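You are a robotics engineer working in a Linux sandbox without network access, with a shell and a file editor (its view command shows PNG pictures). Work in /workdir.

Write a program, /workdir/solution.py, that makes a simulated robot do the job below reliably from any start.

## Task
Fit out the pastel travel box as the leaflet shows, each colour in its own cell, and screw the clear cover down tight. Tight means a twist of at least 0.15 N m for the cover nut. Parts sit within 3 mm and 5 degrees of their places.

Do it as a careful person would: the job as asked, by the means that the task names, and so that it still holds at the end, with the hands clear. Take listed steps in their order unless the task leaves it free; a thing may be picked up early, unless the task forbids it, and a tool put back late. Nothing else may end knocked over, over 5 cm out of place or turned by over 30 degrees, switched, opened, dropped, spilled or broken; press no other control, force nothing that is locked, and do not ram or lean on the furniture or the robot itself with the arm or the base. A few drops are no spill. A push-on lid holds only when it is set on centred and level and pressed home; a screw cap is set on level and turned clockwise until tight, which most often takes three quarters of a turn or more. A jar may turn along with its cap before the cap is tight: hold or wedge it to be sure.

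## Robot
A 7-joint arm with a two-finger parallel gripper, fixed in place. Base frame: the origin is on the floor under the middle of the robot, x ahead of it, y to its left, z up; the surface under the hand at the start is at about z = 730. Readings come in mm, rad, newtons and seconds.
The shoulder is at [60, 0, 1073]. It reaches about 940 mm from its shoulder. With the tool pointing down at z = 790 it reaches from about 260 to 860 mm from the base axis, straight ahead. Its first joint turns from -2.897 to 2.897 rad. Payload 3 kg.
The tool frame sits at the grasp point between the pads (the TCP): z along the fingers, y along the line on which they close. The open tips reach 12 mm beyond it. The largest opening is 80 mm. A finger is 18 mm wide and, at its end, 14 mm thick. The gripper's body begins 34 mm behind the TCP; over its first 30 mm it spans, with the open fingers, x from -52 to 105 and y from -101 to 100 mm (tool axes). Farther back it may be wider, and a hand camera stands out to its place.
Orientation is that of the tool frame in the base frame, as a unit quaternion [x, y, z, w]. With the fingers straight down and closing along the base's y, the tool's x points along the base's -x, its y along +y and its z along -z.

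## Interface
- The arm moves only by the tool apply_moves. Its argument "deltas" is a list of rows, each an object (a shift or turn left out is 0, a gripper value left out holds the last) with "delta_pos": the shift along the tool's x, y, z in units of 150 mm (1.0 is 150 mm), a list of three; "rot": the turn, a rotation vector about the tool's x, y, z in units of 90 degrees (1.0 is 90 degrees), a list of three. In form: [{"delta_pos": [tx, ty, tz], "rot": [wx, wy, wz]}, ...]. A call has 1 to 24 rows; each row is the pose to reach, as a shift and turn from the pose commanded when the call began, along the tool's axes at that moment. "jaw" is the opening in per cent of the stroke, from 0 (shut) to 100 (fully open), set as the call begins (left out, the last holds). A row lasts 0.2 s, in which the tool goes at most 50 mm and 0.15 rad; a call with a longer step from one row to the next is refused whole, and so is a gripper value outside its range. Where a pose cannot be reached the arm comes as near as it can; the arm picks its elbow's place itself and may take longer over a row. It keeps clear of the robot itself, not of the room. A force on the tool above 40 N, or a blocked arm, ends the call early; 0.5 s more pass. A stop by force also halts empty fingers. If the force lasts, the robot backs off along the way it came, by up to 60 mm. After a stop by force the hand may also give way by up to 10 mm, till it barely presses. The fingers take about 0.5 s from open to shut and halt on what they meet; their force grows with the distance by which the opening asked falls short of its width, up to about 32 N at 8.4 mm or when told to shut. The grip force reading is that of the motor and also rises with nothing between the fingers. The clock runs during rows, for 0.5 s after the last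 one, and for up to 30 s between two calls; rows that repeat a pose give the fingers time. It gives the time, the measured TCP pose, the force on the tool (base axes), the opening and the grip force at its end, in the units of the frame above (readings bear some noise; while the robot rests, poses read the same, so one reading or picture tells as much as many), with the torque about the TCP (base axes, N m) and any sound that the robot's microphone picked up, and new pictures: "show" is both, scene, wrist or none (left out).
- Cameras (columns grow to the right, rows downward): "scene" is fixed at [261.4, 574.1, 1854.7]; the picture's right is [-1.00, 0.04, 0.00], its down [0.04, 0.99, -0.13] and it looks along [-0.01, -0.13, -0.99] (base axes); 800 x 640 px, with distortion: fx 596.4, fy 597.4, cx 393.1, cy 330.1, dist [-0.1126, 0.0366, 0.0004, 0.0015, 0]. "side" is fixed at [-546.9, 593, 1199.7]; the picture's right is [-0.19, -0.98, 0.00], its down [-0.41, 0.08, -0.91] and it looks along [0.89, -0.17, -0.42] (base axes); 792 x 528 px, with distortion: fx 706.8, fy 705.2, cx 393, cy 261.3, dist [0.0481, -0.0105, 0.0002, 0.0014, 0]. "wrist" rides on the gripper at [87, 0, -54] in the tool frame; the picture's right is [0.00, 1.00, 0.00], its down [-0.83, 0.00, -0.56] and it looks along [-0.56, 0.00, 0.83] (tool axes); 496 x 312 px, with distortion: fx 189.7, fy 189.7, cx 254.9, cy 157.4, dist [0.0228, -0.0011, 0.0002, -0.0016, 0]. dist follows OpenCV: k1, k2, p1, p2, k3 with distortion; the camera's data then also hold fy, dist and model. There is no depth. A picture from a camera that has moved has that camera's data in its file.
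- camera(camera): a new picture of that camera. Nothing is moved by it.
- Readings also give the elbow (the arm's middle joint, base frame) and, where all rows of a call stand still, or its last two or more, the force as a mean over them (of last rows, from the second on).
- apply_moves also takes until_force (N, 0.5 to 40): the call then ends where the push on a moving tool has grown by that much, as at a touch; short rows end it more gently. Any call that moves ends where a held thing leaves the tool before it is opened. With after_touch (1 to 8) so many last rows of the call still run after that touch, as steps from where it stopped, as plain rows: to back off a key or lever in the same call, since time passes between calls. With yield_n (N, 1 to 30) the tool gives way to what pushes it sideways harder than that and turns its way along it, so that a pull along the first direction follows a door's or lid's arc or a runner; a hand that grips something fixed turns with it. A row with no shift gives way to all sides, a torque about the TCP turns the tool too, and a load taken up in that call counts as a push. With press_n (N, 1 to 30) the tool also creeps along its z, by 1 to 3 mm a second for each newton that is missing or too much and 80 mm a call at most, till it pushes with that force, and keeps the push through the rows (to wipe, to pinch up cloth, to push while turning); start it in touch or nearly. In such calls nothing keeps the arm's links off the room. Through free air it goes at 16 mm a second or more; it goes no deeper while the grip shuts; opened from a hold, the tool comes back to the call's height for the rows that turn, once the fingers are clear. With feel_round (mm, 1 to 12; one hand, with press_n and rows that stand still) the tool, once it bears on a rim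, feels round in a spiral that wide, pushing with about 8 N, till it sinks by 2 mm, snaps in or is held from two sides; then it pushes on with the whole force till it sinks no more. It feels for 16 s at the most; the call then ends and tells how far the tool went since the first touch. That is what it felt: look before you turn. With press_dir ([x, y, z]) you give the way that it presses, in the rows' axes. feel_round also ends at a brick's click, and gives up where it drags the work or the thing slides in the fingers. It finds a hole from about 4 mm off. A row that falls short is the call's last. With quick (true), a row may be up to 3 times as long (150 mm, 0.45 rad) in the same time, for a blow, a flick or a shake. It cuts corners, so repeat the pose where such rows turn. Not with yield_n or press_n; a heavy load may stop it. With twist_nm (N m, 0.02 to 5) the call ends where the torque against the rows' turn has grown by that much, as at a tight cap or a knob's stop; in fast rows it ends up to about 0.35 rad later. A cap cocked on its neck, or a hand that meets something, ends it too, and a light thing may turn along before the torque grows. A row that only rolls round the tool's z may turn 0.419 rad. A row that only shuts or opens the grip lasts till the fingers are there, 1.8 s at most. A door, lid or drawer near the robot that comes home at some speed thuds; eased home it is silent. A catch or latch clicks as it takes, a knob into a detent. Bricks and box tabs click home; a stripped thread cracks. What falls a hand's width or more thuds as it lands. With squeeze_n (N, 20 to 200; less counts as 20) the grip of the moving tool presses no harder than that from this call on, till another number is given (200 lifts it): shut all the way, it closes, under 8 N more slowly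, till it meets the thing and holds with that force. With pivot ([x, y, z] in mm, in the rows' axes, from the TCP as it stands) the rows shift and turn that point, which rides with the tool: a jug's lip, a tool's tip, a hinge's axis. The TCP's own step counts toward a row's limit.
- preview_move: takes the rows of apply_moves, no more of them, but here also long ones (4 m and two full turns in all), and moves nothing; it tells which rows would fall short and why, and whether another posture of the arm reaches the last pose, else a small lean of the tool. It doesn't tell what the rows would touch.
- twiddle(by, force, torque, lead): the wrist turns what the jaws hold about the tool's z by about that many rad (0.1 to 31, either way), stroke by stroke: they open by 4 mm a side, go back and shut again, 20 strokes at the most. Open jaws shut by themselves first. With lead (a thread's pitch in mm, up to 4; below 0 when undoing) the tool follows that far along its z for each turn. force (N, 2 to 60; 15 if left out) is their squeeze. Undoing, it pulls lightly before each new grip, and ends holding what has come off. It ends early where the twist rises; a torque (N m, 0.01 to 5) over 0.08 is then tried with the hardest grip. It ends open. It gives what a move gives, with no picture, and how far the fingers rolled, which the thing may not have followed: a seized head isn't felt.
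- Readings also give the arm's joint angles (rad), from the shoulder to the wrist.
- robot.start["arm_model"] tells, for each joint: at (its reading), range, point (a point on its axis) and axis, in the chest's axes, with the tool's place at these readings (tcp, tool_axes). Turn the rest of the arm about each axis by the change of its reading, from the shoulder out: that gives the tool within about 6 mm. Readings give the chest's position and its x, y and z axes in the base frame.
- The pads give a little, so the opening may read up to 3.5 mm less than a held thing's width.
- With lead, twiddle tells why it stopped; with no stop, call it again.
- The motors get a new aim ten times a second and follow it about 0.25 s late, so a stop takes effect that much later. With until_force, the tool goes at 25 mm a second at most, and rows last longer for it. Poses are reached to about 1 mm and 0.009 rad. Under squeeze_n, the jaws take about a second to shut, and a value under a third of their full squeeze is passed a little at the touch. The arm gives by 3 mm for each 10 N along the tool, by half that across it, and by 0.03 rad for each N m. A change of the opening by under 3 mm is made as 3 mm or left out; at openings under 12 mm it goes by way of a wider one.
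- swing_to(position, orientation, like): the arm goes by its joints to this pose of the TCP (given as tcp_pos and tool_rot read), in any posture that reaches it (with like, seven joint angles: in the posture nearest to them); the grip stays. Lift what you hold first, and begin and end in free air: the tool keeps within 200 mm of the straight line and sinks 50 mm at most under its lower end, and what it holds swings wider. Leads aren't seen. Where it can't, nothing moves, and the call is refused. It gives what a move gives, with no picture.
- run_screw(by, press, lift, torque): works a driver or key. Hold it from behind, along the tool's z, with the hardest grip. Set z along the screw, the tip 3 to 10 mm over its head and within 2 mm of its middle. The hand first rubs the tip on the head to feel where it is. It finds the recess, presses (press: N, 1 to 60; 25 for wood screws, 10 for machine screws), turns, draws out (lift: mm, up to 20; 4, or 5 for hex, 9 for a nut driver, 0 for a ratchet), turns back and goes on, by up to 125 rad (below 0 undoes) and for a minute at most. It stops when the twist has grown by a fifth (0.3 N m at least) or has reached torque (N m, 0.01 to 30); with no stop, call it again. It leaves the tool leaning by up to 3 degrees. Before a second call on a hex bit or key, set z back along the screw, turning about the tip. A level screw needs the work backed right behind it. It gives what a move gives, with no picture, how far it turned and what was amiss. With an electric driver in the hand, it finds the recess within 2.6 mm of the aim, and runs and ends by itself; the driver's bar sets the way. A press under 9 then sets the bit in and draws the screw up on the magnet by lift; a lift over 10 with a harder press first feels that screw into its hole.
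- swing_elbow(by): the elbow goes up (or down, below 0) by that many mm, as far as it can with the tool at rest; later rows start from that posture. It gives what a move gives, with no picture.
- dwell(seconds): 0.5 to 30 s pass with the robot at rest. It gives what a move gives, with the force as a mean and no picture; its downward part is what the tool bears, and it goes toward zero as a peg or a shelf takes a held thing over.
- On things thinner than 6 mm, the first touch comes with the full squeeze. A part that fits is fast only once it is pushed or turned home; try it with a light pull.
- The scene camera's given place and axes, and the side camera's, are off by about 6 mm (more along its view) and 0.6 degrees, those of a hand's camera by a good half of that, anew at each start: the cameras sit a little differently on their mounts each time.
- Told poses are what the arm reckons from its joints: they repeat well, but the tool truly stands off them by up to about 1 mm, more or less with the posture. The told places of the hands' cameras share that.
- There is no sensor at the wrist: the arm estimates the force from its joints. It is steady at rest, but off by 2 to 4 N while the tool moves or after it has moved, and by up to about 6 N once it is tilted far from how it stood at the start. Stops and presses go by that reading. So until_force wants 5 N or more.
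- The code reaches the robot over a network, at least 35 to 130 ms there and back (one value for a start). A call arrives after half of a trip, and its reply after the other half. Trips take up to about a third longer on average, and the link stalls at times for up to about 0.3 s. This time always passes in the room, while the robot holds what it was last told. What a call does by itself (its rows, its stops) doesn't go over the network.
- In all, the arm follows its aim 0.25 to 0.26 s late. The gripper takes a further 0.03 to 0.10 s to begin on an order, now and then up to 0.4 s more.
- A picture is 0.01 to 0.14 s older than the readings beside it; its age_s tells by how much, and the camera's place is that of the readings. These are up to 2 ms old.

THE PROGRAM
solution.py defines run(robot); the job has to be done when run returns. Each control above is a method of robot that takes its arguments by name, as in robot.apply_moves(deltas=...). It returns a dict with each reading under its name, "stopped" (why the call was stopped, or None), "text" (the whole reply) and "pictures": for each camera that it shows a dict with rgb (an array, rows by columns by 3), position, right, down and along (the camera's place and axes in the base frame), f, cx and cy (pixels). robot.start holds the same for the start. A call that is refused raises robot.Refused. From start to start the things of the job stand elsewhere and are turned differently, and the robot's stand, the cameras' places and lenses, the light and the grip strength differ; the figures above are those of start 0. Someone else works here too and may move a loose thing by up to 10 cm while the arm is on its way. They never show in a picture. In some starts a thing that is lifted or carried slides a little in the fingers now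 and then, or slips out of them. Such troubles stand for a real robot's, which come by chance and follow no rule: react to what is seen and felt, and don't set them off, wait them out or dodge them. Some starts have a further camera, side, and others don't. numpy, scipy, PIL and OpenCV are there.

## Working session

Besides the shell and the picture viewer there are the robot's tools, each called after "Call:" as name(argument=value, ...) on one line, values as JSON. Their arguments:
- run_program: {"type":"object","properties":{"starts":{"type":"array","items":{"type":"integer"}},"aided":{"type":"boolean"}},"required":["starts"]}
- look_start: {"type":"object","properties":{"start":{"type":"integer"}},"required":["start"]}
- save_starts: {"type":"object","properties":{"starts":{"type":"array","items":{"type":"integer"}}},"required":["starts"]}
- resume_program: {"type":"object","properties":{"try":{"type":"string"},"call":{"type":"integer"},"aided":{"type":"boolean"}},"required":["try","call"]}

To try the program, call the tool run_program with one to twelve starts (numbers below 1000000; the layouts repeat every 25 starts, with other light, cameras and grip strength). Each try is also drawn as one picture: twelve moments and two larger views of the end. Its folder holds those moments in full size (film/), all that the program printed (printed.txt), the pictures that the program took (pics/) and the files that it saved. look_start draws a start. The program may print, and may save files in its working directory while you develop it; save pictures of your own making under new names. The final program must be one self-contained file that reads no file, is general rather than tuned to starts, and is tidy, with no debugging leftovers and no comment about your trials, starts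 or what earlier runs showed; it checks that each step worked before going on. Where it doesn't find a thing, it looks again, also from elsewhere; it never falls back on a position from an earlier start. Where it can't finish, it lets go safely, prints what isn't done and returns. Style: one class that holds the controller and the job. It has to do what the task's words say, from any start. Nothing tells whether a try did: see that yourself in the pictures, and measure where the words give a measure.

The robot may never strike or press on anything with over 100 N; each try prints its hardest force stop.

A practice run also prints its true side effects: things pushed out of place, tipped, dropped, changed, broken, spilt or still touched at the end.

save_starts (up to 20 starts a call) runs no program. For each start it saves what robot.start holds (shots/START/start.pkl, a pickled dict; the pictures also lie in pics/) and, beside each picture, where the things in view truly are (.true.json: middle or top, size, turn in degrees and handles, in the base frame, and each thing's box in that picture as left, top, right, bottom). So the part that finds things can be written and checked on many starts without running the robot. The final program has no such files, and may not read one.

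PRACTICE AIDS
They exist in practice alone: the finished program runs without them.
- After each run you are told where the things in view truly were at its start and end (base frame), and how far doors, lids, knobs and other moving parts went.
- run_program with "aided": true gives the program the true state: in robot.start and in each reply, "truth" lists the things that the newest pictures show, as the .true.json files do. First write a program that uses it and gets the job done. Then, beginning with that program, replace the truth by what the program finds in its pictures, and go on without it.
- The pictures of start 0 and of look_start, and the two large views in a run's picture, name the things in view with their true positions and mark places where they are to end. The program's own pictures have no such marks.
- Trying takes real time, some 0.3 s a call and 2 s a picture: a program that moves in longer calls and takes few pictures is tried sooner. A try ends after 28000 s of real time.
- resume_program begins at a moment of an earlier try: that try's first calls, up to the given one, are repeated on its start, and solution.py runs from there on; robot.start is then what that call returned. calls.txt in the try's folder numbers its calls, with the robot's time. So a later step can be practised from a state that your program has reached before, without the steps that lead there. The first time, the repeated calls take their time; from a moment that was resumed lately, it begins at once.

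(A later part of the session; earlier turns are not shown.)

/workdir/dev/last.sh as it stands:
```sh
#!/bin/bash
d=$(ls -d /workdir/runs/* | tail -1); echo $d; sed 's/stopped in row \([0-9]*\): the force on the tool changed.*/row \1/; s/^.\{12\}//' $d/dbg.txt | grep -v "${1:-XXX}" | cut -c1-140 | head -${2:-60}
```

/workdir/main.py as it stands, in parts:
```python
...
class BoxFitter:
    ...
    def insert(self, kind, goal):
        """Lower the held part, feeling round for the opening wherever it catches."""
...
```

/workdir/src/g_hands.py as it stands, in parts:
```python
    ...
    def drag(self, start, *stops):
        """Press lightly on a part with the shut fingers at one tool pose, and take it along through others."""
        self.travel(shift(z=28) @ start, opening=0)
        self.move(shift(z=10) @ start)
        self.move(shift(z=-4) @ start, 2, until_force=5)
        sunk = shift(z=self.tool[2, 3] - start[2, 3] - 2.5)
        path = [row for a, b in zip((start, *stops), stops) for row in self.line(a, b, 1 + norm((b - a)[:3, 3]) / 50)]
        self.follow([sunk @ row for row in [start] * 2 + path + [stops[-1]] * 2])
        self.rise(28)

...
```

Call:
resume_program(try="068_start5", call=131, aided=true)

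```text
start 5: the program ran to its end; ended at 773 s after 309 calls; force stops 1, the hardest at 40 N; side effects: none; picture: runs/071_start5/film.png
truly, at the start (base frame, mm): pastel travel box middle [590.0, 63.0, 764.0], turned -89.0 degrees; short divider middle [725.0, 497.0, 739.0], turned -24.0 degrees; short divider middle [711.0, 372.0, 747.0], turned -58.0 degrees; short divider middle [720.0, -39.0, 747.0], turned -89.0 degrees; long divider middle [445.0, 60.0, 747.0], turned -89.0 degrees; long divider middle [481.0, 61.0, 747.0], turned -89.0 degrees; jumbo pastel middle [575.0, 356.0, 748.0], turned -90.0 degrees; jumbo pastel middle [462.0, 594.0, 739.0], turned -115.0 degrees; jumbo pastel middle [575.0, 261.0, 748.0], turned -128.0 degrees; jumbo pastel middle [424.0, 423.0, 748.0], turned -69.0 degrees; jumbo pastel middle [502.0, 258.0, 748.0], turned 21.0 degrees; jumbo pastel middle [634.0, 357.0, 748.0], turned -92.0 degrees; jumbo pastel middle [476.0, 528.0, 739.0], turned -142.0 degrees; jumbo pastel middle [661.0, 268.0, 748.0], turned -155.0 degrees; jumbo pastel middle [524.0, 323.0, 748.0], turned 9.0 degrees; jumbo pastel middle [640.0, 408.0, 748.0], turned 172.0 degrees
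truly, at the end (base frame, mm): pastel travel box middle [590.0, 62.0, 764.0], turned -89.0 degrees; short divider middle [601.0, -2.0, 755.0], turned -179.0 degrees; short divider middle [600.0, 62.0, 755.0], turned 1.0 degrees; short divider middle [599.0, 127.0, 755.0], turned 1.0 degrees; long divider middle [445.0, 60.0, 747.0], turned -89.0 degrees; long divider middle [481.0, 61.0, 747.0], turned -89.0 degrees; jumbo pastel middle [575.0, 355.0, 748.0], turned -90.0 degrees; jumbo pastel middle [462.0, 594.0, 739.0], turned -115.0 degrees; jumbo pastel middle [574.0, 259.0, 748.0], turned -127.0 degrees; jumbo pastel middle [424.0, 423.0, 748.0], turned -69.0 degrees; jumbo pastel middle [502.0, 258.0, 748.0], turned 21.0 degrees; jumbo pastel middle [635.0, 356.0, 748.0], turned -92.0 degrees; jumbo pastel middle [473.0, -101.0, 748.0], turned -172.0 degrees; jumbo pastel middle [661.0, 268.0, 748.0], turned -155.0 degrees; jumbo pastel middle [524.0, 322.0, 748.0], turned 9.0 degrees; jumbo pastel middle [640.0, 407.0, 748.0], turned 172.0 degrees
```

```bash
cd /workdir; dev/last.sh 'box \[\|grip \|^     [a-z]* *[a-z]* 0\.[0-9]* \[\|STOP.*row' 90
```

```text
/workdir/runs/071_start5
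 == 0 short divider real 0
   no grasp [40.4 92.9 6.8 | 15.4 p0.6 r81.8 v] 2.5
   locate [0, 1]  [40.0 95.0 2.5 | 15.5 p0.0 r90.0] 0.51
   drag [38.9 98.8 16.5 | -74.5 p0.0 r0.0 v] -> [150.8 78.8 17.0 | -90.2 p0.0 r0.0 v]
   settle [133.9 95.1 98.7 | -50.2 p0.0 r0.0 v] [-0.6  0.7 -2.2] [ 0.3 -0.  -0.1] [-0.2  0.6  0.1  1.9 -0.1  0.7 -0.8]
   locate [2]  [150.8 74.8 3.0 | -0.2 p0.0 r90.0] 0.51
   take [180.8 74.7 14.0 | -0.2 p0.0 r0.0 v] gap 2.0 cost 7.0 direct False t 2.6 w 40.0 
   TROUBLE the short divider is not where it was
 == recover
 regain 3 [0.3 0.1 0.0 | -0.1 p0.0 r0.0]
 survey 20 to pic 27
 == 0 short divider real 133
   no grasp [60.2 75.4 3.1 | -0.0 p0.4 r88.6] 2.4
   locate [28, 29]  [60.2 75.7 2.5 | -0.0 p-0.0 r90.0 v] 0.64
   drag [60.2 79.7 16.5 | -90.0 p0.0 r0.0 v] -> [151.2 78.7 17.0 | -90.3 p0.0 r0.0 v]
   locate [30]  [157.1 81.2 2.2 | 0.3 p0.0 r90.0 v] 0.32
   locate [30, 31]  [157.6 81.6 1.8 | 0.3 p0.0 r90.0] 0.33
   take [193.1 81.4 16.1 | -179.7 p30.0 r0.0 v] gap 1.2 cost 10.3 direct False t 2.3 w 0.0 
   TROUBLE the fingers did not close on the short divider
 == recover
 regain 32 [-0.1 -0.3 0.0 | -0.0 p0.0 r0.0]
 survey 20 to pic 56
 == 0 short divider real 270
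   locate [57]  [129.1 85.7 2.3 | 176.1 p0.0 r-90.0] 0.53
   locate [57, 58]  [128.8 85.7 2.5 | 176.4 p0.1 r-90.0] 0.56
   take [185.0 81.9 16.2 | 176.1 p30.0 r-0.0 v] gap 1.2 cost 10.8 direct False t 3.1 w 14.8 [41.8 -0.0 40.2 | -0.0 p30.0 r90.0 v]
   set down [-220.0 -150.0 2.0 | -3.8 p0.0 r-90.0]
   locate [59] blue [-467.2 -115.4 0.9 | 127.1 p-0.0 r-0.0] 0.79
   locate [59, 60] blue [-467.2 -115.4 0.8 | 127.1 p-0.0 r-0.0] 0.75
   take [-467.2 -115.4 15.4 | -52.9 p0.0 r-0.0 v] gap 11.7 cost 0.0 direct True t 0.0 w 18.2 [0.3 -0.0 14.4 | 180.0 p0.0 r0.0 v]
   set down [160.0 -130.0 9.5 | 97.1 p0.0 r0.0]
   locate [61] black [-391.4 -55.5 9.5 | 106.0 p0.0 r-0.0] 0.86
   locate [61, 62] black [-391.3 -55.4 9.5 | 106.0 p0.0 r-0.0] 0.76
   take [-391.4 -55.5 24.0 | -74.0 p-0.0 r-0.0 v] gap 12.0 cost 0.0 direct True t 0.0 w 18.2 [0.5 -0.0 13.8 | 180.0 p0.0 r0.0 v]
   set down [-240.0 10.0 9.5 | -164.0 p0.0 r0.0]
   locate [63]  [-218.5 -150.0 2.4 | -4.4 p0.0 r-90.0 v] 0.62
   locate [63, 64]  [-218.5 -149.7 2.5 | -4.2 p-0.0 r-90.0] 0.58
   take [-218.5 -150.0 13.4 | -4.4 p0.0 r0.0 v] gap 1.4 cost 7.3 direct False t 1.9 w 14.8 [-0.1 0.0 10.9 | 0.0 p0.0 r90.0 v]
   set down [-419.1 -61.0 2.0 | -90.0 p0.0 r-90.0]
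   push [-452.6 -61.0 5.3 | -0.0 p0.0 r0.0 v] [33. -0.  0.]
   pushed 18.7
   locate [66]  [-423.2 -60.6 -1.6 | -90.4 p-0.5 r-7.7] 0.61
   locate [66, 67]  [-422.0 -60.8 -1.0 | -91.3 p-0.7 r0.4] 0.67
   locate [66, 67, 68]  [-422.0 -61.3 -0.6 | -90.3 p-0.0 r-0.0] 0.64
   take [-422.1 -61.0 16.0 | -91.3 p-0.7 r-0.4 v] gap 3.9 cost 2.5 direct True t 2.0 w 2.9 [-0.0 -0.0 17.2 | 0.0 p0.0 r-0.0 v]
   goal [-65.1 -0.5 34.1 | -89.8 p-0.1 r0.1 v] off [-0.4 -0.4 -24.7 | -0.0 p-0.1 r0.1]
   proud 0.1
   proud 0.2
   inspect 71 [-0.3 -0.0 0.0 | -0.1 p-0.0 r-0.0] 0.7 
 == 1 short divider real 405
   locate [72]  [-307.2 116.5 8.2 | 30.9 p0.0 r0.0] 0.6
   locate [72, 73]  [-307.3 116.2 8.4 | 30.9 p0.0 r0.0] 0.63
   take [-307.2 116.5 19.2 | -149.1 p-0.0 r0.0 v] gap 7.2 cost 0.1 direct True t 0.0 w 3.2 [0.6 0.0 11.2 | 180.0 p0.0 r0.0 v]
   goal [-1.1 0.8 28.4 | -90.0 p-0.0 r0.0 v] off [-0.2 -0.3 -24.4 | 0.0 p-0.0 r0.0]
   proud 0.2
   proud 0.1
   inspect 76 [-0.2 -0.3 0.0 | -0.1 p-0.0 r0.0] 0.71 
 == 2 short divider real 424
   locate [77]  [-431.5 132.9 0.6 | 65.6 p4.0 r-86.5 v] 0.58
   locate [77, 78]  [-432.2 132.6 0.1 | 64.5 p4.6 r-86.6 v] 0.6
   take [-454.2 82.9 10.1 | 65.8 p24.0 r0.5 v] gap 3.6 cost 7.4 direct False t 0.7 w 14.8 [46.2 -0.0 31.0 | 0.0 p20.0 r90.0 v]
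   set down [-419.2 -61.0 2.0 | -90.0 p0.0 r-90.0]
   push [-452.7 -61.0 5.3 | -0.0 p0.0 r0.0 v] [33. -0.  0.]
   pushed 18.9
   locate [80]  [-422.4 -61.4 -0.2 | -89.9 p1.6 r-1.9] 0.61
   locate [80, 81]  [-421.8 -62.0 0.0 | -89.1 p0.1 r2.2] 0.59
   locate [80, 81, 82]  [-422.2 -62.0 -0.3 | -90.3 p-0.0 r-0.0] 0.61
   take [-422.4 -62.0 15.0 | -89.1 p0.1 r-2.2 v] gap 3.3 cost 1.7 direct True t 1.0 w 2.9 [-0.3 -0.0 14.6 | 0.0 p0.0 r-0.0 v]
   goal [63.4 -0.3 31.7 | -90.0 p-0.0 r0.0 v] off [-0.8 0.4 -24.8 | 0.2 p-0.1 r0.2]
   proud 0.4
   proud 0.1
   inspect 85 [-0.4 -0.1 0.0 | -0.3 p0.0 r0.0] 0.72 
```

```bash
cd /workdir; grep -n "STOP" runs/071_start5/dbg.txt | cut -c1-190 | head -12
```

```text
5:   8  221.6    STOP [38.8 100.1 17.2 | -74.4 p0.0 r0.0 v] F [ 0.3 -1.6  0.4] w 0.0 stopped in row 8: the force on the tool changed by as much as was asked; the commanded pos  
6:  10  228.4    STOP [73.9 80.1 17.0 | -90.0 p0.1 r0.1 v] F [ 0.3 -2.   1.1] w 0.0 stopped in row 5: the force on the tool passed its limit at 40 N (the readings are from af  
40:  75  357.2    STOP [60.1 80.5 17.3 | -89.8 p0.1 r0.0 v] F [ 0.7 -1.5  2.1] w 0.0 stopped in row 7: the force on the tool changed by as much as was asked; the commanded pos  
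79: 164  538.6    STOP [161.0 -127.8 24.0 | -82.6 p-0.0 r0.2 v] F [-0.7 -0.2  1.4] w 18.2 stopped in row 5: the force on the tool changed by as much as was asked; the commanded pos  
84: 177  565.0    STOP [-240.2 9.8 23.1 | 16.4 p-0.2 r0.1 v] F [ 0.7 -0.6  0.4] w 18.2 stopped in row 5: the force on the tool changed by as much as was asked; the commanded pos  
90: 191  591.2    STOP [-419.5 -62.5 22.4 | -89.8 p0.2 r-0.1 v] F [ 1.5 -0.  -0.1] w 14.8 stopped in row 9: the force on the tool changed by as much as was asked; the commanded pos  
92: 200  608.7    STOP [-433.6 -62.4 5.6 | 0.1 p-0.0 r0.2 v] F [-0.3 -0.6 -0.9] w 0.0 stopped in row 7: the force on the tool changed by as much as was asked; the commanded pos  
103: 218  639.9    STOP [-64.9 0.3 33.9 | -89.9 p0.0 r0.0 v] F [ 1.7 -1.9 -0.5] w 2.9 stopped in row 8: the force on the tool changed by as much as was asked; the commanded pos  
104: 223  646.4    STOP [-64.4 41.1 37.1 | -89.8 p0.0 r0.0 v] F [ 1.8 -1.5  1.5] w 0.0 stopped in row 8: the force on the tool changed by as much as was asked; the commanded pos  
106: 227  651.5    STOP [-64.1 -40.8 37.2 | -89.8 p0.0 r0.0 v] F [-0.  -0.6  3.4] w 0.0 stopped in row 8: the force on the tool changed by as much as was asked; the commanded pos  
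119: 244  671.3    STOP [-1.0 1.4 26.7 | -90.1 p0.1 r0.0 v] F [ 1.9 -2.1  1. ] w 3.2 stopped in row 8: the force on the tool changed by as much as was asked; the commanded pos  
120: 249  677.9    STOP [-0.4 41.6 37.2 | -90.1 p0.1 r0.1 v] F [-0.5 -1.4  1.3] w 0.0 stopped in row 8: the force on the tool changed by as much as was asked; the commanded pos  
```

```bash
cd /workdir; cat > /tmp/e.py <<'E'
import sys; sys.path.insert(0,'dev'); from ed import *
sub('src/g_hands.py','path + [stops[-1]] * 2])','path + [stops[-1]] * 2], until_force=22)')
E
python /tmp/e.py; dev/mk.sh dev/log.py; python -c "import solution"; rm -rf /tmp/src_072; cp -r src /tmp/src_072; cat dev/tr.sh; cat dev/sm.py
```

```text
#!/bin/bash
# tr.sh prefix : troubles per run
for d in /workdir/runs/$1_*; do echo "# $(basename $d)"; awk '/== [0-9]/{s=$4" "$5} /TROUBLE|sound|Error|left the/{sub(/ +TROUBLE/,""); print "  ["s"]",substr($0,1,150)}' $d/dbg.txt; done
import sys,re,glob
for p in sorted(glob.glob('/workdir/runs/'+sys.argv[1]+'_*'),key=lambda p:int(p.split('start')[1])):
    out=[];cur=None;pres=False
    for l in open(p+'/dbg.txt'):
        w=l.split()
        if len(w)>3 and w[2]=='==' and w[3]!='recover': cur=[w[3],0,'']; out.append(cur); pres=False
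        elif cur and len(w)>3:
            if w[2]=='goal': pres=True
            elif w[2]=='STOP' and pres and 'twist' not in l: cur[1]+=1
            elif w[2] in('proud','box'): pres=False; cur[1]-=(w[2]=='proud' and not cur[2]); cur[2]=cur[2] or (' ' if w[2]=='proud' else '')
            elif w[2]=='inspect':
                m=re.search(r'\[(\S+) (\S+) (\S+) \| (\S+)',l); e=[float(x) for x in m.groups()]
                if (e[0]**2+e[1]**2)**.5>float(sys.argv[2]) or abs(e[3])>2 or (q:=float(l.split("] ")[1].split()[0]))<.4: cur[2]=f"({e[0]},{e[1]},{e[3]}° q{q})"
            elif w[2]=='TROUBLE': cur[2]+='!'
            elif w[2] in('set','shove'): cur[2]+=w[2][:2]
    print(p.split('start')[1],' '.join(f"{n}{'w'*max(0,k-1)}{e.strip()}" for n,k,e in out if k>1 or e.strip()))
```

Call:
run_program(starts=[213,214,215,216,217,218,219,220,221,222,223,224])

```text
start 213: the program ran to its end; ended at 1152 s after 929 calls; force stops 0; side effects: none; picture: runs/072_start213/film.png
truly, at the start (base frame, mm): pastel travel box middle [538.0, 472.0, 764.0], turned -44.0 degrees; short divider middle [388.0, 748.0, 747.0], turned -48.0 degrees; short divider middle [594.0, 596.0, 747.0], turned -44.0 degrees; short divider middle [702.0, 490.0, 747.0], turned -44.0 degrees; long divider middle [452.0, 333.0, 747.0], turned -50.0 degrees; long divider middle [462.0, 393.0, 747.0], turned -44.0 degrees; jumbo pastel middle [198.0, 705.0, 748.0], turned 171.0 degrees; jumbo pastel middle [260.0, 566.0, 748.0], turned -146.0 degrees; jumbo pastel middle [346.0, 643.0, 748.0], turned -73.0 degrees; jumbo pastel middle [191.0, 564.0, 748.0], turned -45.0 degrees; jumbo pastel middle [223.0, 617.0, 748.0], turned 46.0 degrees; jumbo pastel middle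 [429.0, 762.0, 748.0], turned -59.0 degrees; jumbo pastel middle [289.0, 704.0, 748.0], turned 133.0 degrees; jumbo pastel middle [423.0, 655.0, 748.0], turned -49.0 degrees; jumbo pastel middle [339.0, 569.0, 748.0], turned -40.0 degrees; jumbo pastel middle [272.0, 806.0, 747.0], turned 77.0 degrees
truly, at the end (base frame, mm): pastel travel box middle [539.0, 475.0, 764.0], turned -44.0 degrees; short divider middle [592.0, 437.0, 755.0], turned -134.0 degrees; short divider middle [546.0, 482.0, 755.0], turned -134.0 degrees; short divider middle [500.0, 527.0, 755.0], turned 46.0 degrees; long divider middle [533.0, 468.0, 755.0], turned -44.0 degrees; long divider middle [559.0, 496.0, 755.0], turned -45.0 degrees; jumbo pastel middle [504.0, 576.0, 756.0], turned 136.0 degrees; jumbo pastel middle [549.0, 532.0, 756.0], turned 134.0 degrees; jumbo pastel middle [596.0, 487.0, 756.0], turned -44.0 degrees; jumbo pastel middle [641.0, 441.0, 756.0], turned -44.0 degrees; jumbo pastel middle [477.0, 550.0, 756.0], turned -44.0 degrees; jumbo pastel middle [524.0, 504.0, 756.0], turned -44.0 degrees; jumbo pastel middle [569.0, 459.0, 756.0], turned 135.0 degrees; jumbo pastel middle [615.0, 414.0, 756.0], turned -45.0 degrees; jumbo pastel middle [452.0, 521.0, 756.0], turned -44.0 degrees; jumbo pastel middle [497.0, 477.0, 756.0], turned -44.0 degrees
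The box is fitted out and both nuts are tight.
done 20 real 1734

start 214: the program ran to its end; ended at 1195 s after 941 calls; force stops 0; side effects: none; picture: runs/072_start214/film.png
truly, at the start (base frame, mm): pastel travel box middle [359.0, 458.0, 764.0], turned -45.0 degrees; short divider middle [274.0, 794.0, 747.0], turned 47.0 degrees; short divider middle [448.0, 513.0, 747.0], turned -40.0 degrees; short divider middle [523.0, 474.0, 747.0], turned -45.0 degrees; long divider middle [256.0, 355.0, 747.0], turned -45.0 degrees; long divider middle [281.0, 380.0, 747.0], turned -45.0 degrees; jumbo pastel middle [156.0, 675.0, 748.0], turned 42.0 degrees; jumbo pastel middle [5.0, 598.0, 748.0], turned -36.0 degrees; jumbo pastel middle [112.0, 598.0, 748.0], turned 36.0 degrees; jumbo pastel middle [-33.0, 750.0, 739.0], turned 135.0 degrees; jumbo pastel middle [71.0, 547.0, 748.0], turned -150.0 degrees; jumbo pastel middle [220.0, 721.0, 748.0], turned -33.0 degrees; jumbo pastel middle [50.0, 836.0, 739.0], turned 12.0 degrees; jumbo pastel middle [245.0, 642.0, 748.0], turned -49.0 degrees; jumbo pastel middle [160.0, 557.0, 748.0], turned -41.0 degrees; jumbo pastel middle [153.0, 803.0, 748.0], turned 0.0 degrees
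truly, at the end (base frame, mm): pastel travel box middle [341.0, 439.0, 764.0], turned -45.0 degrees; short divider middle [394.0, 401.0, 755.0], turned 45.0 degrees; short divider middle [348.0, 446.0, 755.0], turned 45.0 degrees; short divider middle [303.0, 491.0, 755.0], turned 45.0 degrees; long divider middle [335.0, 432.0, 755.0], turned -45.0 degrees; long divider middle [362.0, 459.0, 755.0], turned -45.0 degrees; jumbo pastel middle [307.0, 540.0, 756.0], turned 136.0 degrees; jumbo pastel middle [352.0, 494.0, 756.0], turned -45.0 degrees; jumbo pastel middle [398.0, 450.0, 756.0], turned -45.0 degrees; jumbo pastel middle [444.0, 404.0, 756.0], turned 136.0 degrees; jumbo pastel middle [280.0, 513.0, 756.0], turned -45.0 degrees; jumbo pastel middle [327.0, 467.0, 756.0], turned -45.0 degrees; jumbo pastel middle [371.0, 423.0, 756.0], turned -45.0 degrees; jumbo pastel middle [416.0, 378.0, 756.0], turned -45.0 degrees; jumbo pastel middle [253.0, 487.0, 756.0], turned -45.0 degrees; jumbo pastel middle [298.0, 442.0, 756.0], turned -45.0 degrees
The box is fitted out and both nuts are tight.
done 20 real 1849

start 215: the program ran to its end; ended at 1217 s after 943 calls; force stops 0; side effects: none; picture: runs/072_start215/film.png
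truly, at the start (base frame, mm): pastel travel box middle [465.0, 352.0, 764.0], turned -45.0 degrees; short divider middle [414.0, 583.0, 747.0], turned -45.0 degrees; short divider middle [521.0, 476.0, 747.0], turned -45.0 degrees; short divider middle [629.0, 368.0, 747.0], turned -45.0 degrees; long divider middle [362.0, 249.0, 747.0], turned -45.0 degrees; long divider middle [387.0, 274.0, 747.0], turned -45.0 degrees; jumbo pastel middle [229.0, 618.0, 748.0], turned 6.0 degrees; jumbo pastel middle [154.0, 660.0, 745.0], turned 165.0 degrees; jumbo pastel middle [308.0, 494.0, 748.0], turned -51.0 degrees; jumbo pastel middle [58.0, 700.0, 739.0], turned 115.0 degrees; jumbo pastel middle [57.0, 605.0, 739.0], turned 173.0 degrees; jumbo pastel middle [329.0, 698.0, 748.0], turned 60.0 degrees; jumbo pastel middle [138.0, 506.0, 748.0], turned -80.0 degrees; jumbo pastel middle [339.0, 578.0, 748.0], turned 166.0 degrees; jumbo pastel middle [258.0, 456.0, 748.0], turned -35.0 degrees; jumbo pastel middle [279.0, 726.0, 748.0], turned -28.0 degrees
truly, at the end (base frame, mm): pastel travel box middle [461.0, 346.0, 764.0], turned -45.0 degrees; short divider middle [424.0, 398.0, 755.0], turned -135.0 degrees; short divider middle [469.0, 353.0, 755.0], turned -135.0 degrees; short divider middle [514.0, 307.0, 755.0], turned 45.0 degrees; long divider middle [455.0, 339.0, 755.0], turned -45.0 degrees; long divider middle [482.0, 366.0, 755.0], turned -45.0 degrees; jumbo pastel middle [427.0, 447.0, 756.0], turned -45.0 degrees; jumbo pastel middle [473.0, 402.0, 756.0], turned 135.0 degrees; jumbo pastel middle [519.0, 355.0, 756.0], turned -45.0 degrees; jumbo pastel middle [564.0, 311.0, 756.0], turned 134.0 degrees; jumbo pastel middle [401.0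, 421.0, 756.0], turned 135.0 degrees; jumbo pastel middle [445.0, 375.0, 756.0], turned -46.0 degrees; jumbo pastel middle [492.0, 329.0, 756.0], turned -46.0 degrees; jumbo pastel middle [537.0, 284.0, 756.0], turned 134.0 degrees; jumbo pastel middle [375.0, 393.0, 756.0], turned -45.0 degrees; jumbo pastel middle [420.0, 347.0, 756.0], turned -46.0 degrees
The box is fitted out and both nuts are tight.
done 20 real 1936

start 216: the program ran to its end; ended at 1487 s after 1051 calls; force stops 0; side effects: none; picture: runs/072_start216/film.png
truly, at the start (base frame, mm): pastel travel box middle [579.0, 18.0, 764.0], turned -90.0 degrees; short divider middle [708.0, 218.0, 747.0], turned -90.0 degrees; short divider middle [707.0, 66.0, 747.0], turned -90.0 degrees; short divider middle [707.0, -86.0, 747.0], turned -90.0 degrees; long divider middle [434.0, 19.0, 747.0], turned -90.0 degrees; long divider middle [470.0, 19.0, 747.0], turned -90.0 degrees; jumbo pastel middle [617.0, 302.0, 748.0], turned -31.0 degrees; jumbo pastel middle [461.0, 249.0, 748.0], turned 178.0 degrees; jumbo pastel middle [570.0, 229.0, 748.0], turned -96.0 degrees; jumbo pastel middle [479.0, 409.0, 748.0], turned -129.0 degrees; jumbo pastel middle [610.0, 398.0, 748.0], turned -136.0 degrees; jumbo pastel middle [704.0, 496.0, 739.0], turned 35.0 degrees; jumbo pastel middle [513.0, 521.0, 739.0], turned 40.0 degrees; jumbo pastel middle [673.0, 217.0, 748.0], turned -67.0 degrees; jumbo pastel middle [544.0, 403.0, 748.0], turned -67.0 degrees; jumbo pastel middle [693.0, 405.0, 748.0], turned -168.0 degrees
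truly, at the end (base frame, mm): pastel travel box middle [578.0, 20.0, 764.0], turned -90.0 degrees; short divider middle [588.0, 84.0, 755.0], turned 180.0 degrees; short divider middle [588.0, 20.0, 755.0], turned 180.0 degrees; short divider middle [588.0, -44.0, 755.0], turned 0.0 degrees; long divider middle [568.0, 20.0, 755.0], turned -90.0 degrees; long divider middle [607.0, 20.0, 755.0], turned -90.0 degrees; jumbo pastel middle [626.0, 115.0, 756.0], turned -91.0 degrees; jumbo pastel middle [626.0, 51.0, 756.0], turned 89.0 degrees; jumbo pastel middle [625.0, -15.0, 756.0], turned -90.0 degrees; jumbo pastel middle [625.0, -79.0, 756.0], turned 90.0 degrees; jumbo pastel middle [588.0, 116.0, 756.0], turned -90.0 degrees; jumbo pastel middle [587.0, 50.0, 756.0], turned 89.0 degrees; jumbo pastel middle [587.0, -14.0, 756.0], turned -91.0 degrees; jumbo pastel middle [587.0, -80.0, 756.0], turned -90.0 degrees; jumbo pastel middle [549.0, 115.0, 756.0], turned -90.0 degrees; jumbo pastel middle [550.0, 52.0, 756.0], turned 90.0 degrees
The box is fitted out and both nuts are tight.
done 20 real 2076

start 217: the program ran to its end; ended at 1413 s after 1047 calls; force stops 0; side effects: none; picture: runs/072_start217/film.png
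truly, at the start (base frame, mm): pastel travel box middle [535.0, 422.0, 764.0], turned -45.0 degrees; short divider middle [244.0, 815.0, 738.0], turned -118.0 degrees; short divider middle [592.0, 547.0, 747.0], turned -45.0 degrees; short divider middle [699.0, 439.0, 747.0], turned -45.0 degrees; long divider middle [433.0, 320.0, 747.0], turned -45.0 degrees; long divider middle [458.0, 345.0, 747.0], turned -45.0 degrees; jumbo pastel middle [321.0, 622.0, 748.0], turned -46.0 degrees; jumbo pastel middle [313.0, 484.0, 748.0], turned -58.0 degrees; jumbo pastel middle [421.0, 593.0, 748.0], turned 1.0 degrees; jumbo pastel middle [221.0, 565.0, 748.0], turned 68.0 degrees; jumbo pastel middle [298.0, 713.0, 748.0], turned 117.0 degrees; jumbo pastel middle [487.0, 640.0, 748.0], turned 145.0 degrees; jumbo pastel middle [224.0, 701.0, 748.0], turned -54.0 degrees; jumbo pastel middle [382.0, 776.0, 748.0], turned 51.0 degrees; jumbo pastel middle [337.0, 522.0, 748.0], turned -41.0 degrees; jumbo pastel middle [453.0, 749.0, 748.0], turned 6.0 degrees
truly, at the end (base frame, mm): pastel travel box middle [536.0, 426.0, 764.0], turned -45.0 degrees; short divider middle [588.0, 387.0, 755.0], turned -135.0 degrees; short divider middle [543.0, 433.0, 755.0], turned -135.0 degrees; short divider middle [498.0, 478.0, 755.0], turned 45.0 degrees; long divider middle [529.0, 419.0, 755.0], turned -45.0 degrees; long divider middle [556.0, 446.0, 755.0], turned -45.0 degrees; jumbo pastel middle [502.0, 528.0, 756.0], turned -45.0 degrees; jumbo pastel middle [547.0, 482.0, 756.0], turned -45.0 degrees; jumbo pastel middle [591.0, 438.0, 756.0], turned -45.0 degrees; jumbo pastel middle [637.0, 391.0, 756.0], turned -45.0 degrees; jumbo pastel middle [475.0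, 501.0, 756.0], turned 135.0 degrees; jumbo pastel middle [520.0, 455.0, 756.0], turned 135.0 degrees; jumbo pastel middle [566.0, 410.0, 756.0], turned -45.0 degrees; jumbo pastel middle [612.0, 363.0, 756.0], turned -44.0 degrees; jumbo pastel middle [448.0, 475.0, 756.0], turned -45.0 degrees; jumbo pastel middle [492.0, 430.0, 756.0], turned -46.0 degrees
The box is fitted out and both nuts are tight.
done 20 real 2027

start 218: the program ran to its end; ended at 1082 s after 896 calls; force stops 0; side effects: none; picture: runs/072_start218/film.png
truly, at the start (base frame, mm): pastel travel box middle [543.0, -72.0, 764.0], turned -90.0 degrees; short divider middle [642.0, 208.0, 747.0], turned 0.0 degrees; short divider middle [671.0, -23.0, 747.0], turned -90.0 degrees; short divider middle [672.0, -175.0, 747.0], turned -90.0 degrees; long divider middle [398.0, -73.0, 747.0], turned -90.0 degrees; long divider middle [434.0, -73.0, 747.0], turned -90.0 degrees; jumbo pastel middle [531.0, 221.0, 748.0], turned -90.0 degrees; jumbo pastel middle [505.0, 300.0, 748.0], turned 37.0 degrees; jumbo pastel middle [367.0, 147.0, 748.0], turned -90.0 degrees; jumbo pastel middle [399.0, 287.0, 748.0], turned 147.0 degrees; jumbo pastel middle [575.0, 297.0, 748.0], turned 101.0 degrees; jumbo pastel middle [653.0, 371.0, 739.0], turned -172.0 degrees; jumbo pastel middle [389.0, 465.0, 739.0], turned -91.0 degrees; jumbo pastel middle [591.0, 139.0, 748.0], turned -94.0 degrees; jumbo pastel middle [565.0, 422.0, 739.0], turned 87.0 degrees; jumbo pastel middle [653.0, 279.0, 748.0], turned -159.0 degrees
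truly, at the end (base frame, mm): pastel travel box middle [542.0, -74.0, 764.0], turned -89.0 degrees; short divider middle [552.0, -138.0, 755.0], turned 1.0 degrees; short divider middle [551.0, -10.0, 755.0], turned 1.0 degrees; short divider middle [552.0, -74.0, 755.0], turned 0.0 degrees; long divider middle [533.0, -75.0, 755.0], turned -89.0 degrees; long divider middle [570.0, -74.0, 755.0], turned -89.0 degrees; jumbo pastel middle [589.0, 23.0, 756.0], turned -90.0 degrees; jumbo pastel middle [590.0, -41.0, 756.0], turned -89.0 degrees; jumbo pastel middle [589.0, -107.0, 756.0], turned -90.0 degrees; jumbo pastel middle [591.0, -170.0, 756.0], turned 91.0 degrees; jumbo pastel middle [551.0, 23.0, 756.0], turned 91.0 degrees; jumbo pastel middle [552.0, -40.0, 756.0], turned 91.0 degrees; jumbo pastel middle [552.0, -105.0, 756.0], turned -89.0 degrees; jumbo pastel middle [553.0, -171.0, 756.0], turned -89.0 degrees; jumbo pastel middle [513.0, 23.0, 756.0], turned 90.0 degrees; jumbo pastel middle [513.0, -42.0, 756.0], turned 91.0 degrees
The box is fitted out and both nuts are tight.
done 20 real 1768

start 219: the program ran to its end; ended at 1164 s after 978 calls; force stops 0; side effects: none; picture: runs/072_start219/film.png
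truly, at the start (base frame, mm): pastel travel box middle [577.0, 120.0, 764.0], turned -90.0 degrees; short divider middle [694.0, 392.0, 747.0], turned -120.0 degrees; short divider middle [705.0, 168.0, 747.0], turned -90.0 degrees; short divider middle [705.0, 16.0, 747.0], turned -90.0 degrees; long divider middle [432.0, 120.0, 747.0], turned -90.0 degrees; long divider middle [468.0, 120.0, 747.0], turned -90.0 degrees; jumbo pastel middle [463.0, 479.0, 748.0], turned 87.0 degrees; jumbo pastel middle [502.0, 356.0, 748.0], turned 36.0 degrees; jumbo pastel middle [569.0, 359.0, 748.0], turned -123.0 degrees; jumbo pastel middle [415.0, 511.0, 748.0], turned -122.0 degrees; jumbo pastel middle [577.0, 429.0, 748.0], turned 61.0 degrees; jumbo pastel middle [686.0, 493.0, 748.0], turned 171.0 degrees; jumbo pastel middle [488.0, 599.0, 739.0], turned -91.0 degrees; jumbo pastel middle [670.0, 572.0, 739.0], turned -18.0 degrees; jumbo pastel middle [622.0, 612.0, 739.0], turned -139.0 degrees; jumbo pastel middle [743.0, 470.0, 748.0], turned 73.0 degrees
truly, at the end (base frame, mm): pastel travel box middle [577.0, 121.0, 764.0], turned -90.0 degrees; short divider middle [587.0, 57.0, 755.0], turned -180.0 degrees; short divider middle [587.0, 121.0, 755.0], turned 180.0 degrees; short divider middle [587.0, 185.0, 755.0], turned 0.0 degrees; long divider middle [568.0, 120.0, 755.0], turned -90.0 degrees; long divider middle [606.0, 120.0, 755.0], turned -90.0 degrees; jumbo pastel middle [625.0, 215.0, 756.0], turned 90.0 degrees; jumbo pastel middle [625.0, 151.0, 756.0], turned 90.0 degrees; jumbo pastel middle [625.0, 88.0, 756.0], turned -90.0 degrees; jumbo pastel middle [625.0, 24.0, 756.0], turned -90.0 degrees; jumbo pastel middle [587.0, 215.0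, 756.0], turned 90.0 degrees; jumbo pastel middle [587.0, 152.0, 756.0], turned 90.0 degrees; jumbo pastel middle [587.0, 87.0, 756.0], turned -91.0 degrees; jumbo pastel middle [586.0, 24.0, 756.0], turned 90.0 degrees; jumbo pastel middle [549.0, 215.0, 756.0], turned -90.0 degrees; jumbo pastel middle [550.0, 152.0, 756.0], turned 90.0 degrees
The box is fitted out and both nuts are tight.
done 20 real 1825

start 220: the program ran to its end; ended at 1210 s after 921 calls; force stops 0; side effects: none; picture: runs/072_start220/film.png
truly, at the start (base frame, mm): pastel travel box middle [499.0, 362.0, 764.0], turned -48.0 degrees; short divider middle [365.0, 747.0, 747.0], turned -177.0 degrees; short divider middle [576.0, 422.0, 747.0], turned 134.0 degrees; short divider middle [663.0, 371.0, 747.0], turned -48.0 degrees; long divider middle [391.0, 265.0, 747.0], turned -48.0 degrees; long divider middle [418.0, 289.0, 747.0], turned -48.0 degrees; jumbo pastel middle [158.0, 483.0, 748.0], turned -46.0 degrees; jumbo pastel middle [50.0, 599.0, 739.0], turned -158.0 degrees; jumbo pastel middle [369.0, 501.0, 748.0], turned -126.0 degrees; jumbo pastel middle [210.0, 676.0, 747.0], turned -45.0 degrees; jumbo pastel middle [206.0, 492.0, 748.0], turned -51.0 degrees; jumbo pastel middle [339.0, 613.0, 748.0], turned -51.0 degrees; jumbo pastel middle [215.0, 603.0, 748.0], turned 161.0 degrees; jumbo pastel middle [454.0, 597.0, 748.0], turned 92.0 degrees; jumbo pastel middle [311.0, 526.0, 748.0], turned 39.0 degrees; jumbo pastel middle [442.0, 684.0, 748.0], turned 120.0 degrees
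truly, at the end (base frame, mm): pastel travel box middle [487.0, 356.0, 764.0], turned -48.0 degrees; short divider middle [537.0, 315.0, 755.0], turned -138.0 degrees; short divider middle [494.0, 362.0, 755.0], turned 42.0 degrees; short divider middle [452.0, 410.0, 755.0], turned 42.0 degrees; long divider middle [480.0, 349.0, 755.0], turned -48.0 degrees; long divider middle [508.0, 375.0, 755.0], turned -48.0 degrees; jumbo pastel middle [459.0, 457.0, 756.0], turned -48.0 degrees; jumbo pastel middle [500.0, 411.0, 756.0], turned 131.0 degrees; jumbo pastel middle [544.0, 363.0, 756.0], turned 132.0 degrees; jumbo pastel middle [586.0, 316.0, 756.0], turned -48.0 degrees; jumbo pastel middle [430.0, 434.0, 756.0], turned -48.0 degrees; jumbo pastel middle [473.0, 385.0, 756.0], turned -48.0 degrees; jumbo pastel middle [516.0, 338.0, 756.0], turned 132.0 degrees; jumbo pastel middle [559.0, 291.0, 756.0], turned 132.0 degrees; jumbo pastel middle [402.0, 409.0, 756.0], turned -47.0 degrees; jumbo pastel middle [444.0, 360.0, 756.0], turned 131.0 degrees
The box is fitted out and both nuts are tight.
done 20 real 1933

start 221: the program ran to its end; ended at 1175 s after 933 calls; force stops 0; side effects: none; picture: runs/072_start221/film.png
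truly, at the start (base frame, mm): pastel travel box middle [500.0, 387.0, 764.0], turned -45.0 degrees; short divider middle [380.0, 636.0, 747.0], turned -59.0 degrees; short divider middle [556.0, 511.0, 747.0], turned -45.0 degrees; short divider middle [570.0, 191.0, 747.0], turned -128.0 degrees; long divider middle [397.0, 284.0, 747.0], turned -45.0 degrees; long divider middle [423.0, 310.0, 747.0], turned -45.0 degrees; jumbo pastel middle [238.0, 432.0, 748.0], turned -27.0 degrees; jumbo pastel middle [184.0, 771.0, 739.0], turned -53.0 degrees; jumbo pastel middle [133.0, 626.0, 746.0], turned 148.0 degrees; jumbo pastel middle [165.0, 686.0, 739.0], turned -145.0 degrees; jumbo pastel middle [173.0, 529.0, 748.0], turned -19.0 degrees; jumbo pastel middle [328.0, 629.0, 748.0], turned -48.0 degrees; jumbo pastel middle [223.0, 614.0, 748.0], turned -133.0 degrees; jumbo pastel middle [280.0, 747.0, 748.0], turned 77.0 degrees; jumbo pastel middle [363.0, 544.0, 748.0], turned 169.0 degrees; jumbo pastel middle [368.0, 726.0, 748.0], turned -126.0 degrees
truly, at the end (base frame, mm): pastel travel box middle [502.0, 384.0, 764.0], turned -46.0 degrees; short divider middle [510.0, 390.0, 755.0], turned -136.0 degrees; short divider middle [465.0, 436.0, 755.0], turned 44.0 degrees; short divider middle [554.0, 345.0, 755.0], turned -136.0 degrees; long divider middle [496.0, 377.0, 755.0], turned -46.0 degrees; long divider middle [523.0, 403.0, 755.0], turned -46.0 degrees; jumbo pastel middle [471.0, 485.0, 756.0], turned -46.0 degrees; jumbo pastel middle [515.0, 438.0, 756.0], turned -46.0 degrees; jumbo pastel middle [560.0, 392.0, 756.0], turned 134.0 degrees; jumbo pastel middle [604.0, 347.0, 756.0], turned 134.0 degrees; jumbo pastel middle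 [443.0, 458.0, 756.0], turned -46.0 degrees; jumbo pastel middle [488.0, 412.0, 756.0], turned -46.0 degrees; jumbo pastel middle [532.0, 368.0, 756.0], turned 135.0 degrees; jumbo pastel middle [576.0, 322.0, 756.0], turned -46.0 degrees; jumbo pastel middle [416.0, 432.0, 756.0], turned 134.0 degrees; jumbo pastel middle [461.0, 387.0, 756.0], turned 135.0 degrees
The box is fitted out and both nuts are tight.
done 20 real 1810

start 222: the program ran to its end; ended at 1469 s after 1100 calls; force stops 0; side effects: none; picture: runs/072_start222/film.png
truly, at the start (base frame, mm): pastel travel box middle [480.0, 414.0, 764.0], turned -45.0 degrees; short divider middle [382.0, 710.0, 747.0], turned -149.0 degrees; short divider middle [536.0, 539.0, 747.0], turned -45.0 degrees; short divider middle [644.0, 431.0, 747.0], turned -45.0 degrees; long divider middle [378.0, 312.0, 747.0], turned -45.0 degrees; long divider middle [403.0, 337.0, 747.0], turned -45.0 degrees; jumbo pastel middle [287.0, 611.0, 748.0], turned 158.0 degrees; jumbo pastel middle [6.0, 651.0, 739.0], turned 131.0 degrees; jumbo pastel middle [74.0, 784.0, 739.0], turned -15.0 degrees; jumbo pastel middle [225.0, 485.0, 748.0], turned -170.0 degrees; jumbo pastel middle [138.0, 545.0, 748.0], turned 108.0 degrees; jumbo pastel middle [285.0, 703.0, 748.0], turned 115.0 degrees; jumbo pastel middle [210.0, 652.0, 748.0], turned -38.0 degrees; jumbo pastel middle [377.0, 625.0, 748.0], turned 81.0 degrees; jumbo pastel middle [109.0, 716.0, 739.0], turned -3.0 degrees; jumbo pastel middle [268.0, 787.0, 748.0], turned 38.0 degrees
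truly, at the end (base frame, mm): pastel travel box middle [485.0, 416.0, 764.0], turned -45.0 degrees; short divider middle [492.0, 423.0, 755.0], turned -135.0 degrees; short divider middle [538.0, 378.0, 755.0], turned -135.0 degrees; short divider middle [447.0, 469.0, 755.0], turned 45.0 degrees; long divider middle [479.0, 409.0, 755.0], turned -45.0 degrees; long divider middle [506.0, 436.0, 755.0], turned -45.0 degrees; jumbo pastel middle [452.0, 518.0, 756.0], turned 135.0 degrees; jumbo pastel middle [497.0, 472.0, 756.0], turned 135.0 degrees; jumbo pastel middle [542.0, 427.0, 756.0], turned -45.0 degrees; jumbo pastel middle [587.0, 382.0, 756.0], turned 135.0 degrees; jumbo pastel middle [424.0, 491.0, 756.0], turned 135.0 degrees; jumbo pastel middle [470.0, 445.0, 756.0], turned 135.0 degrees; jumbo pastel middle [515.0, 400.0, 756.0], turned -45.0 degrees; jumbo pastel middle [560.0, 356.0, 756.0], turned 136.0 degrees; jumbo pastel middle [397.0, 465.0, 756.0], turned -45.0 degrees; jumbo pastel middle [443.0, 420.0, 756.0], turned -45.0 degrees
The box is fitted out and both nuts are tight.
done 20 real 2087

start 223: the program ran to its end; ended at 1302 s after 982 calls; force stops 0; side effects: none; picture: runs/072_start223/film.png
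truly, at the start (base frame, mm): pastel travel box middle [507.0, 389.0, 764.0], turned -44.0 degrees; short divider middle [453.0, 620.0, 747.0], turned -44.0 degrees; short divider middle [562.0, 514.0, 747.0], turned -44.0 degrees; short divider middle [671.0, 408.0, 747.0], turned -44.0 degrees; long divider middle [406.0, 285.0, 747.0], turned -44.0 degrees; long divider middle [431.0, 311.0, 747.0], turned -44.0 degrees; jumbo pastel middle [268.0, 595.0, 748.0], turned -133.0 degrees; jumbo pastel middle [121.0, 718.0, 739.0], turned 30.0 degrees; jumbo pastel middle [324.0, 524.0, 748.0], turned -44.0 degrees; jumbo pastel middle [115.0, 618.0, 744.0], turned 132.0 degrees; jumbo pastel middle [178.0, 471.0, 748.0], turned 122.0 degrees; jumbo pastel middle [375.0, 591.0, 748.0], turned -4.0 degrees; jumbo pastel middle [208.0, 624.0, 748.0], turned 25.0 degrees; jumbo pastel middle [331.0, 722.0, 748.0], turned -36.0 degrees; jumbo pastel middle [265.0, 469.0, 748.0], turned -158.0 degrees; jumbo pastel middle [302.0, 673.0, 748.0], turned 0.0 degrees
truly, at the end (base frame, mm): pastel travel box middle [508.0, 385.0, 764.0], turned -45.0 degrees; short divider middle [469.0, 437.0, 755.0], turned -135.0 degrees; short divider middle [515.0, 392.0, 755.0], turned -135.0 degrees; short divider middle [560.0, 347.0, 755.0], turned 45.0 degrees; long divider middle [502.0, 378.0, 755.0], turned -45.0 degrees; long divider middle [528.0, 405.0, 755.0], turned -45.0 degrees; jumbo pastel middle [473.0, 485.0, 756.0], turned 135.0 degrees; jumbo pastel middle [519.0, 440.0, 756.0], turned -45.0 degrees; jumbo pastel middle [565.0, 395.0, 756.0], turned -44.0 degrees; jumbo pastel middle [610.0, 350.0, 756.0], turned 135.0 degrees; jumbo pastel middle [447.0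, 459.0, 756.0], turned 135.0 degrees; jumbo pastel middle [493.0, 415.0, 756.0], turned -45.0 degrees; jumbo pastel middle [539.0, 369.0, 756.0], turned -45.0 degrees; jumbo pastel middle [584.0, 323.0, 756.0], turned -45.0 degrees; jumbo pastel middle [421.0, 432.0, 756.0], turned 135.0 degrees; jumbo pastel middle [466.0, 387.0, 756.0], turned -45.0 degrees
The box is fitted out and both nuts are tight.
done 20 real 1975

start 224: the program ran to its end; ended at 1192 s after 915 calls; force stops 0; side effects: none; picture: runs/072_start224/film.png
truly, at the start (base frame, mm): pastel travel box middle [424.0, 350.0, 764.0], turned -43.0 degrees; short divider middle [365.0, 580.0, 747.0], turned -43.0 degrees; short divider middle [476.0, 476.0, 747.0], turned -43.0 degrees; short divider middle [587.0, 372.0, 747.0], turned -43.0 degrees; long divider middle [324.0, 244.0, 747.0], turned -43.0 degrees; long divider middle [349.0, 271.0, 747.0], turned -43.0 degrees; jumbo pastel middle [-15.0, 612.0, 739.0], turned 90.0 degrees; jumbo pastel middle [123.0, 521.0, 748.0], turned -161.0 degrees; jumbo pastel middle [206.0, 576.0, 748.0], turned -165.0 degrees; jumbo pastel middle [171.0, 640.0, 748.0], turned 145.0 degrees; jumbo pastel middle [84.0, 696.0, 739.0], turned 133.0 degrees; jumbo pastel middle [195.0, 737.0, 746.0], turned 117.0 degrees; jumbo pastel middle [189.0, 499.0, 748.0], turned 58.0 degrees; jumbo pastel middle [285.0, 598.0, 748.0], turned -152.0 degrees; jumbo pastel middle [222.0, 443.0, 748.0], turned -39.0 degrees; jumbo pastel middle [252.0, 673.0, 748.0], turned -166.0 degrees
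truly, at the end (base frame, mm): pastel travel box middle [425.0, 348.0, 764.0], turned -43.0 degrees; short divider middle [432.0, 355.0, 755.0], turned -133.0 degrees; short divider middle [385.0, 399.0, 755.0], turned 47.0 degrees; short divider middle [479.0, 311.0, 755.0], turned 47.0 degrees; long divider middle [419.0, 341.0, 755.0], turned -43.0 degrees; long divider middle [445.0, 369.0, 755.0], turned -43.0 degrees; jumbo pastel middle [389.0, 448.0, 756.0], turned 137.0 degrees; jumbo pastel middle [434.0, 405.0, 756.0], turned 137.0 degrees; jumbo pastel middle [481.0, 361.0, 756.0], turned 137.0 degrees; jumbo pastel middle [528.0, 318.0, 756.0], turned 137.0 degrees; jumbo pastel middle [363.0, 420.0, 756.0], turned 137.0 degrees; jumbo pastel middle [409.0, 377.0, 756.0], turned 137.0 degrees; jumbo pastel middle [455.0, 333.0, 756.0], turned -43.0 degrees; jumbo pastel middle [502.0, 289.0, 756.0], turned 137.0 degrees; jumbo pastel middle [337.0, 392.0, 756.0], turned -43.0 degrees; jumbo pastel middle [383.0, 349.0, 756.0], turned 137.0 degrees
The box is fitted out and both nuts are tight.
done 20 real 1827
```

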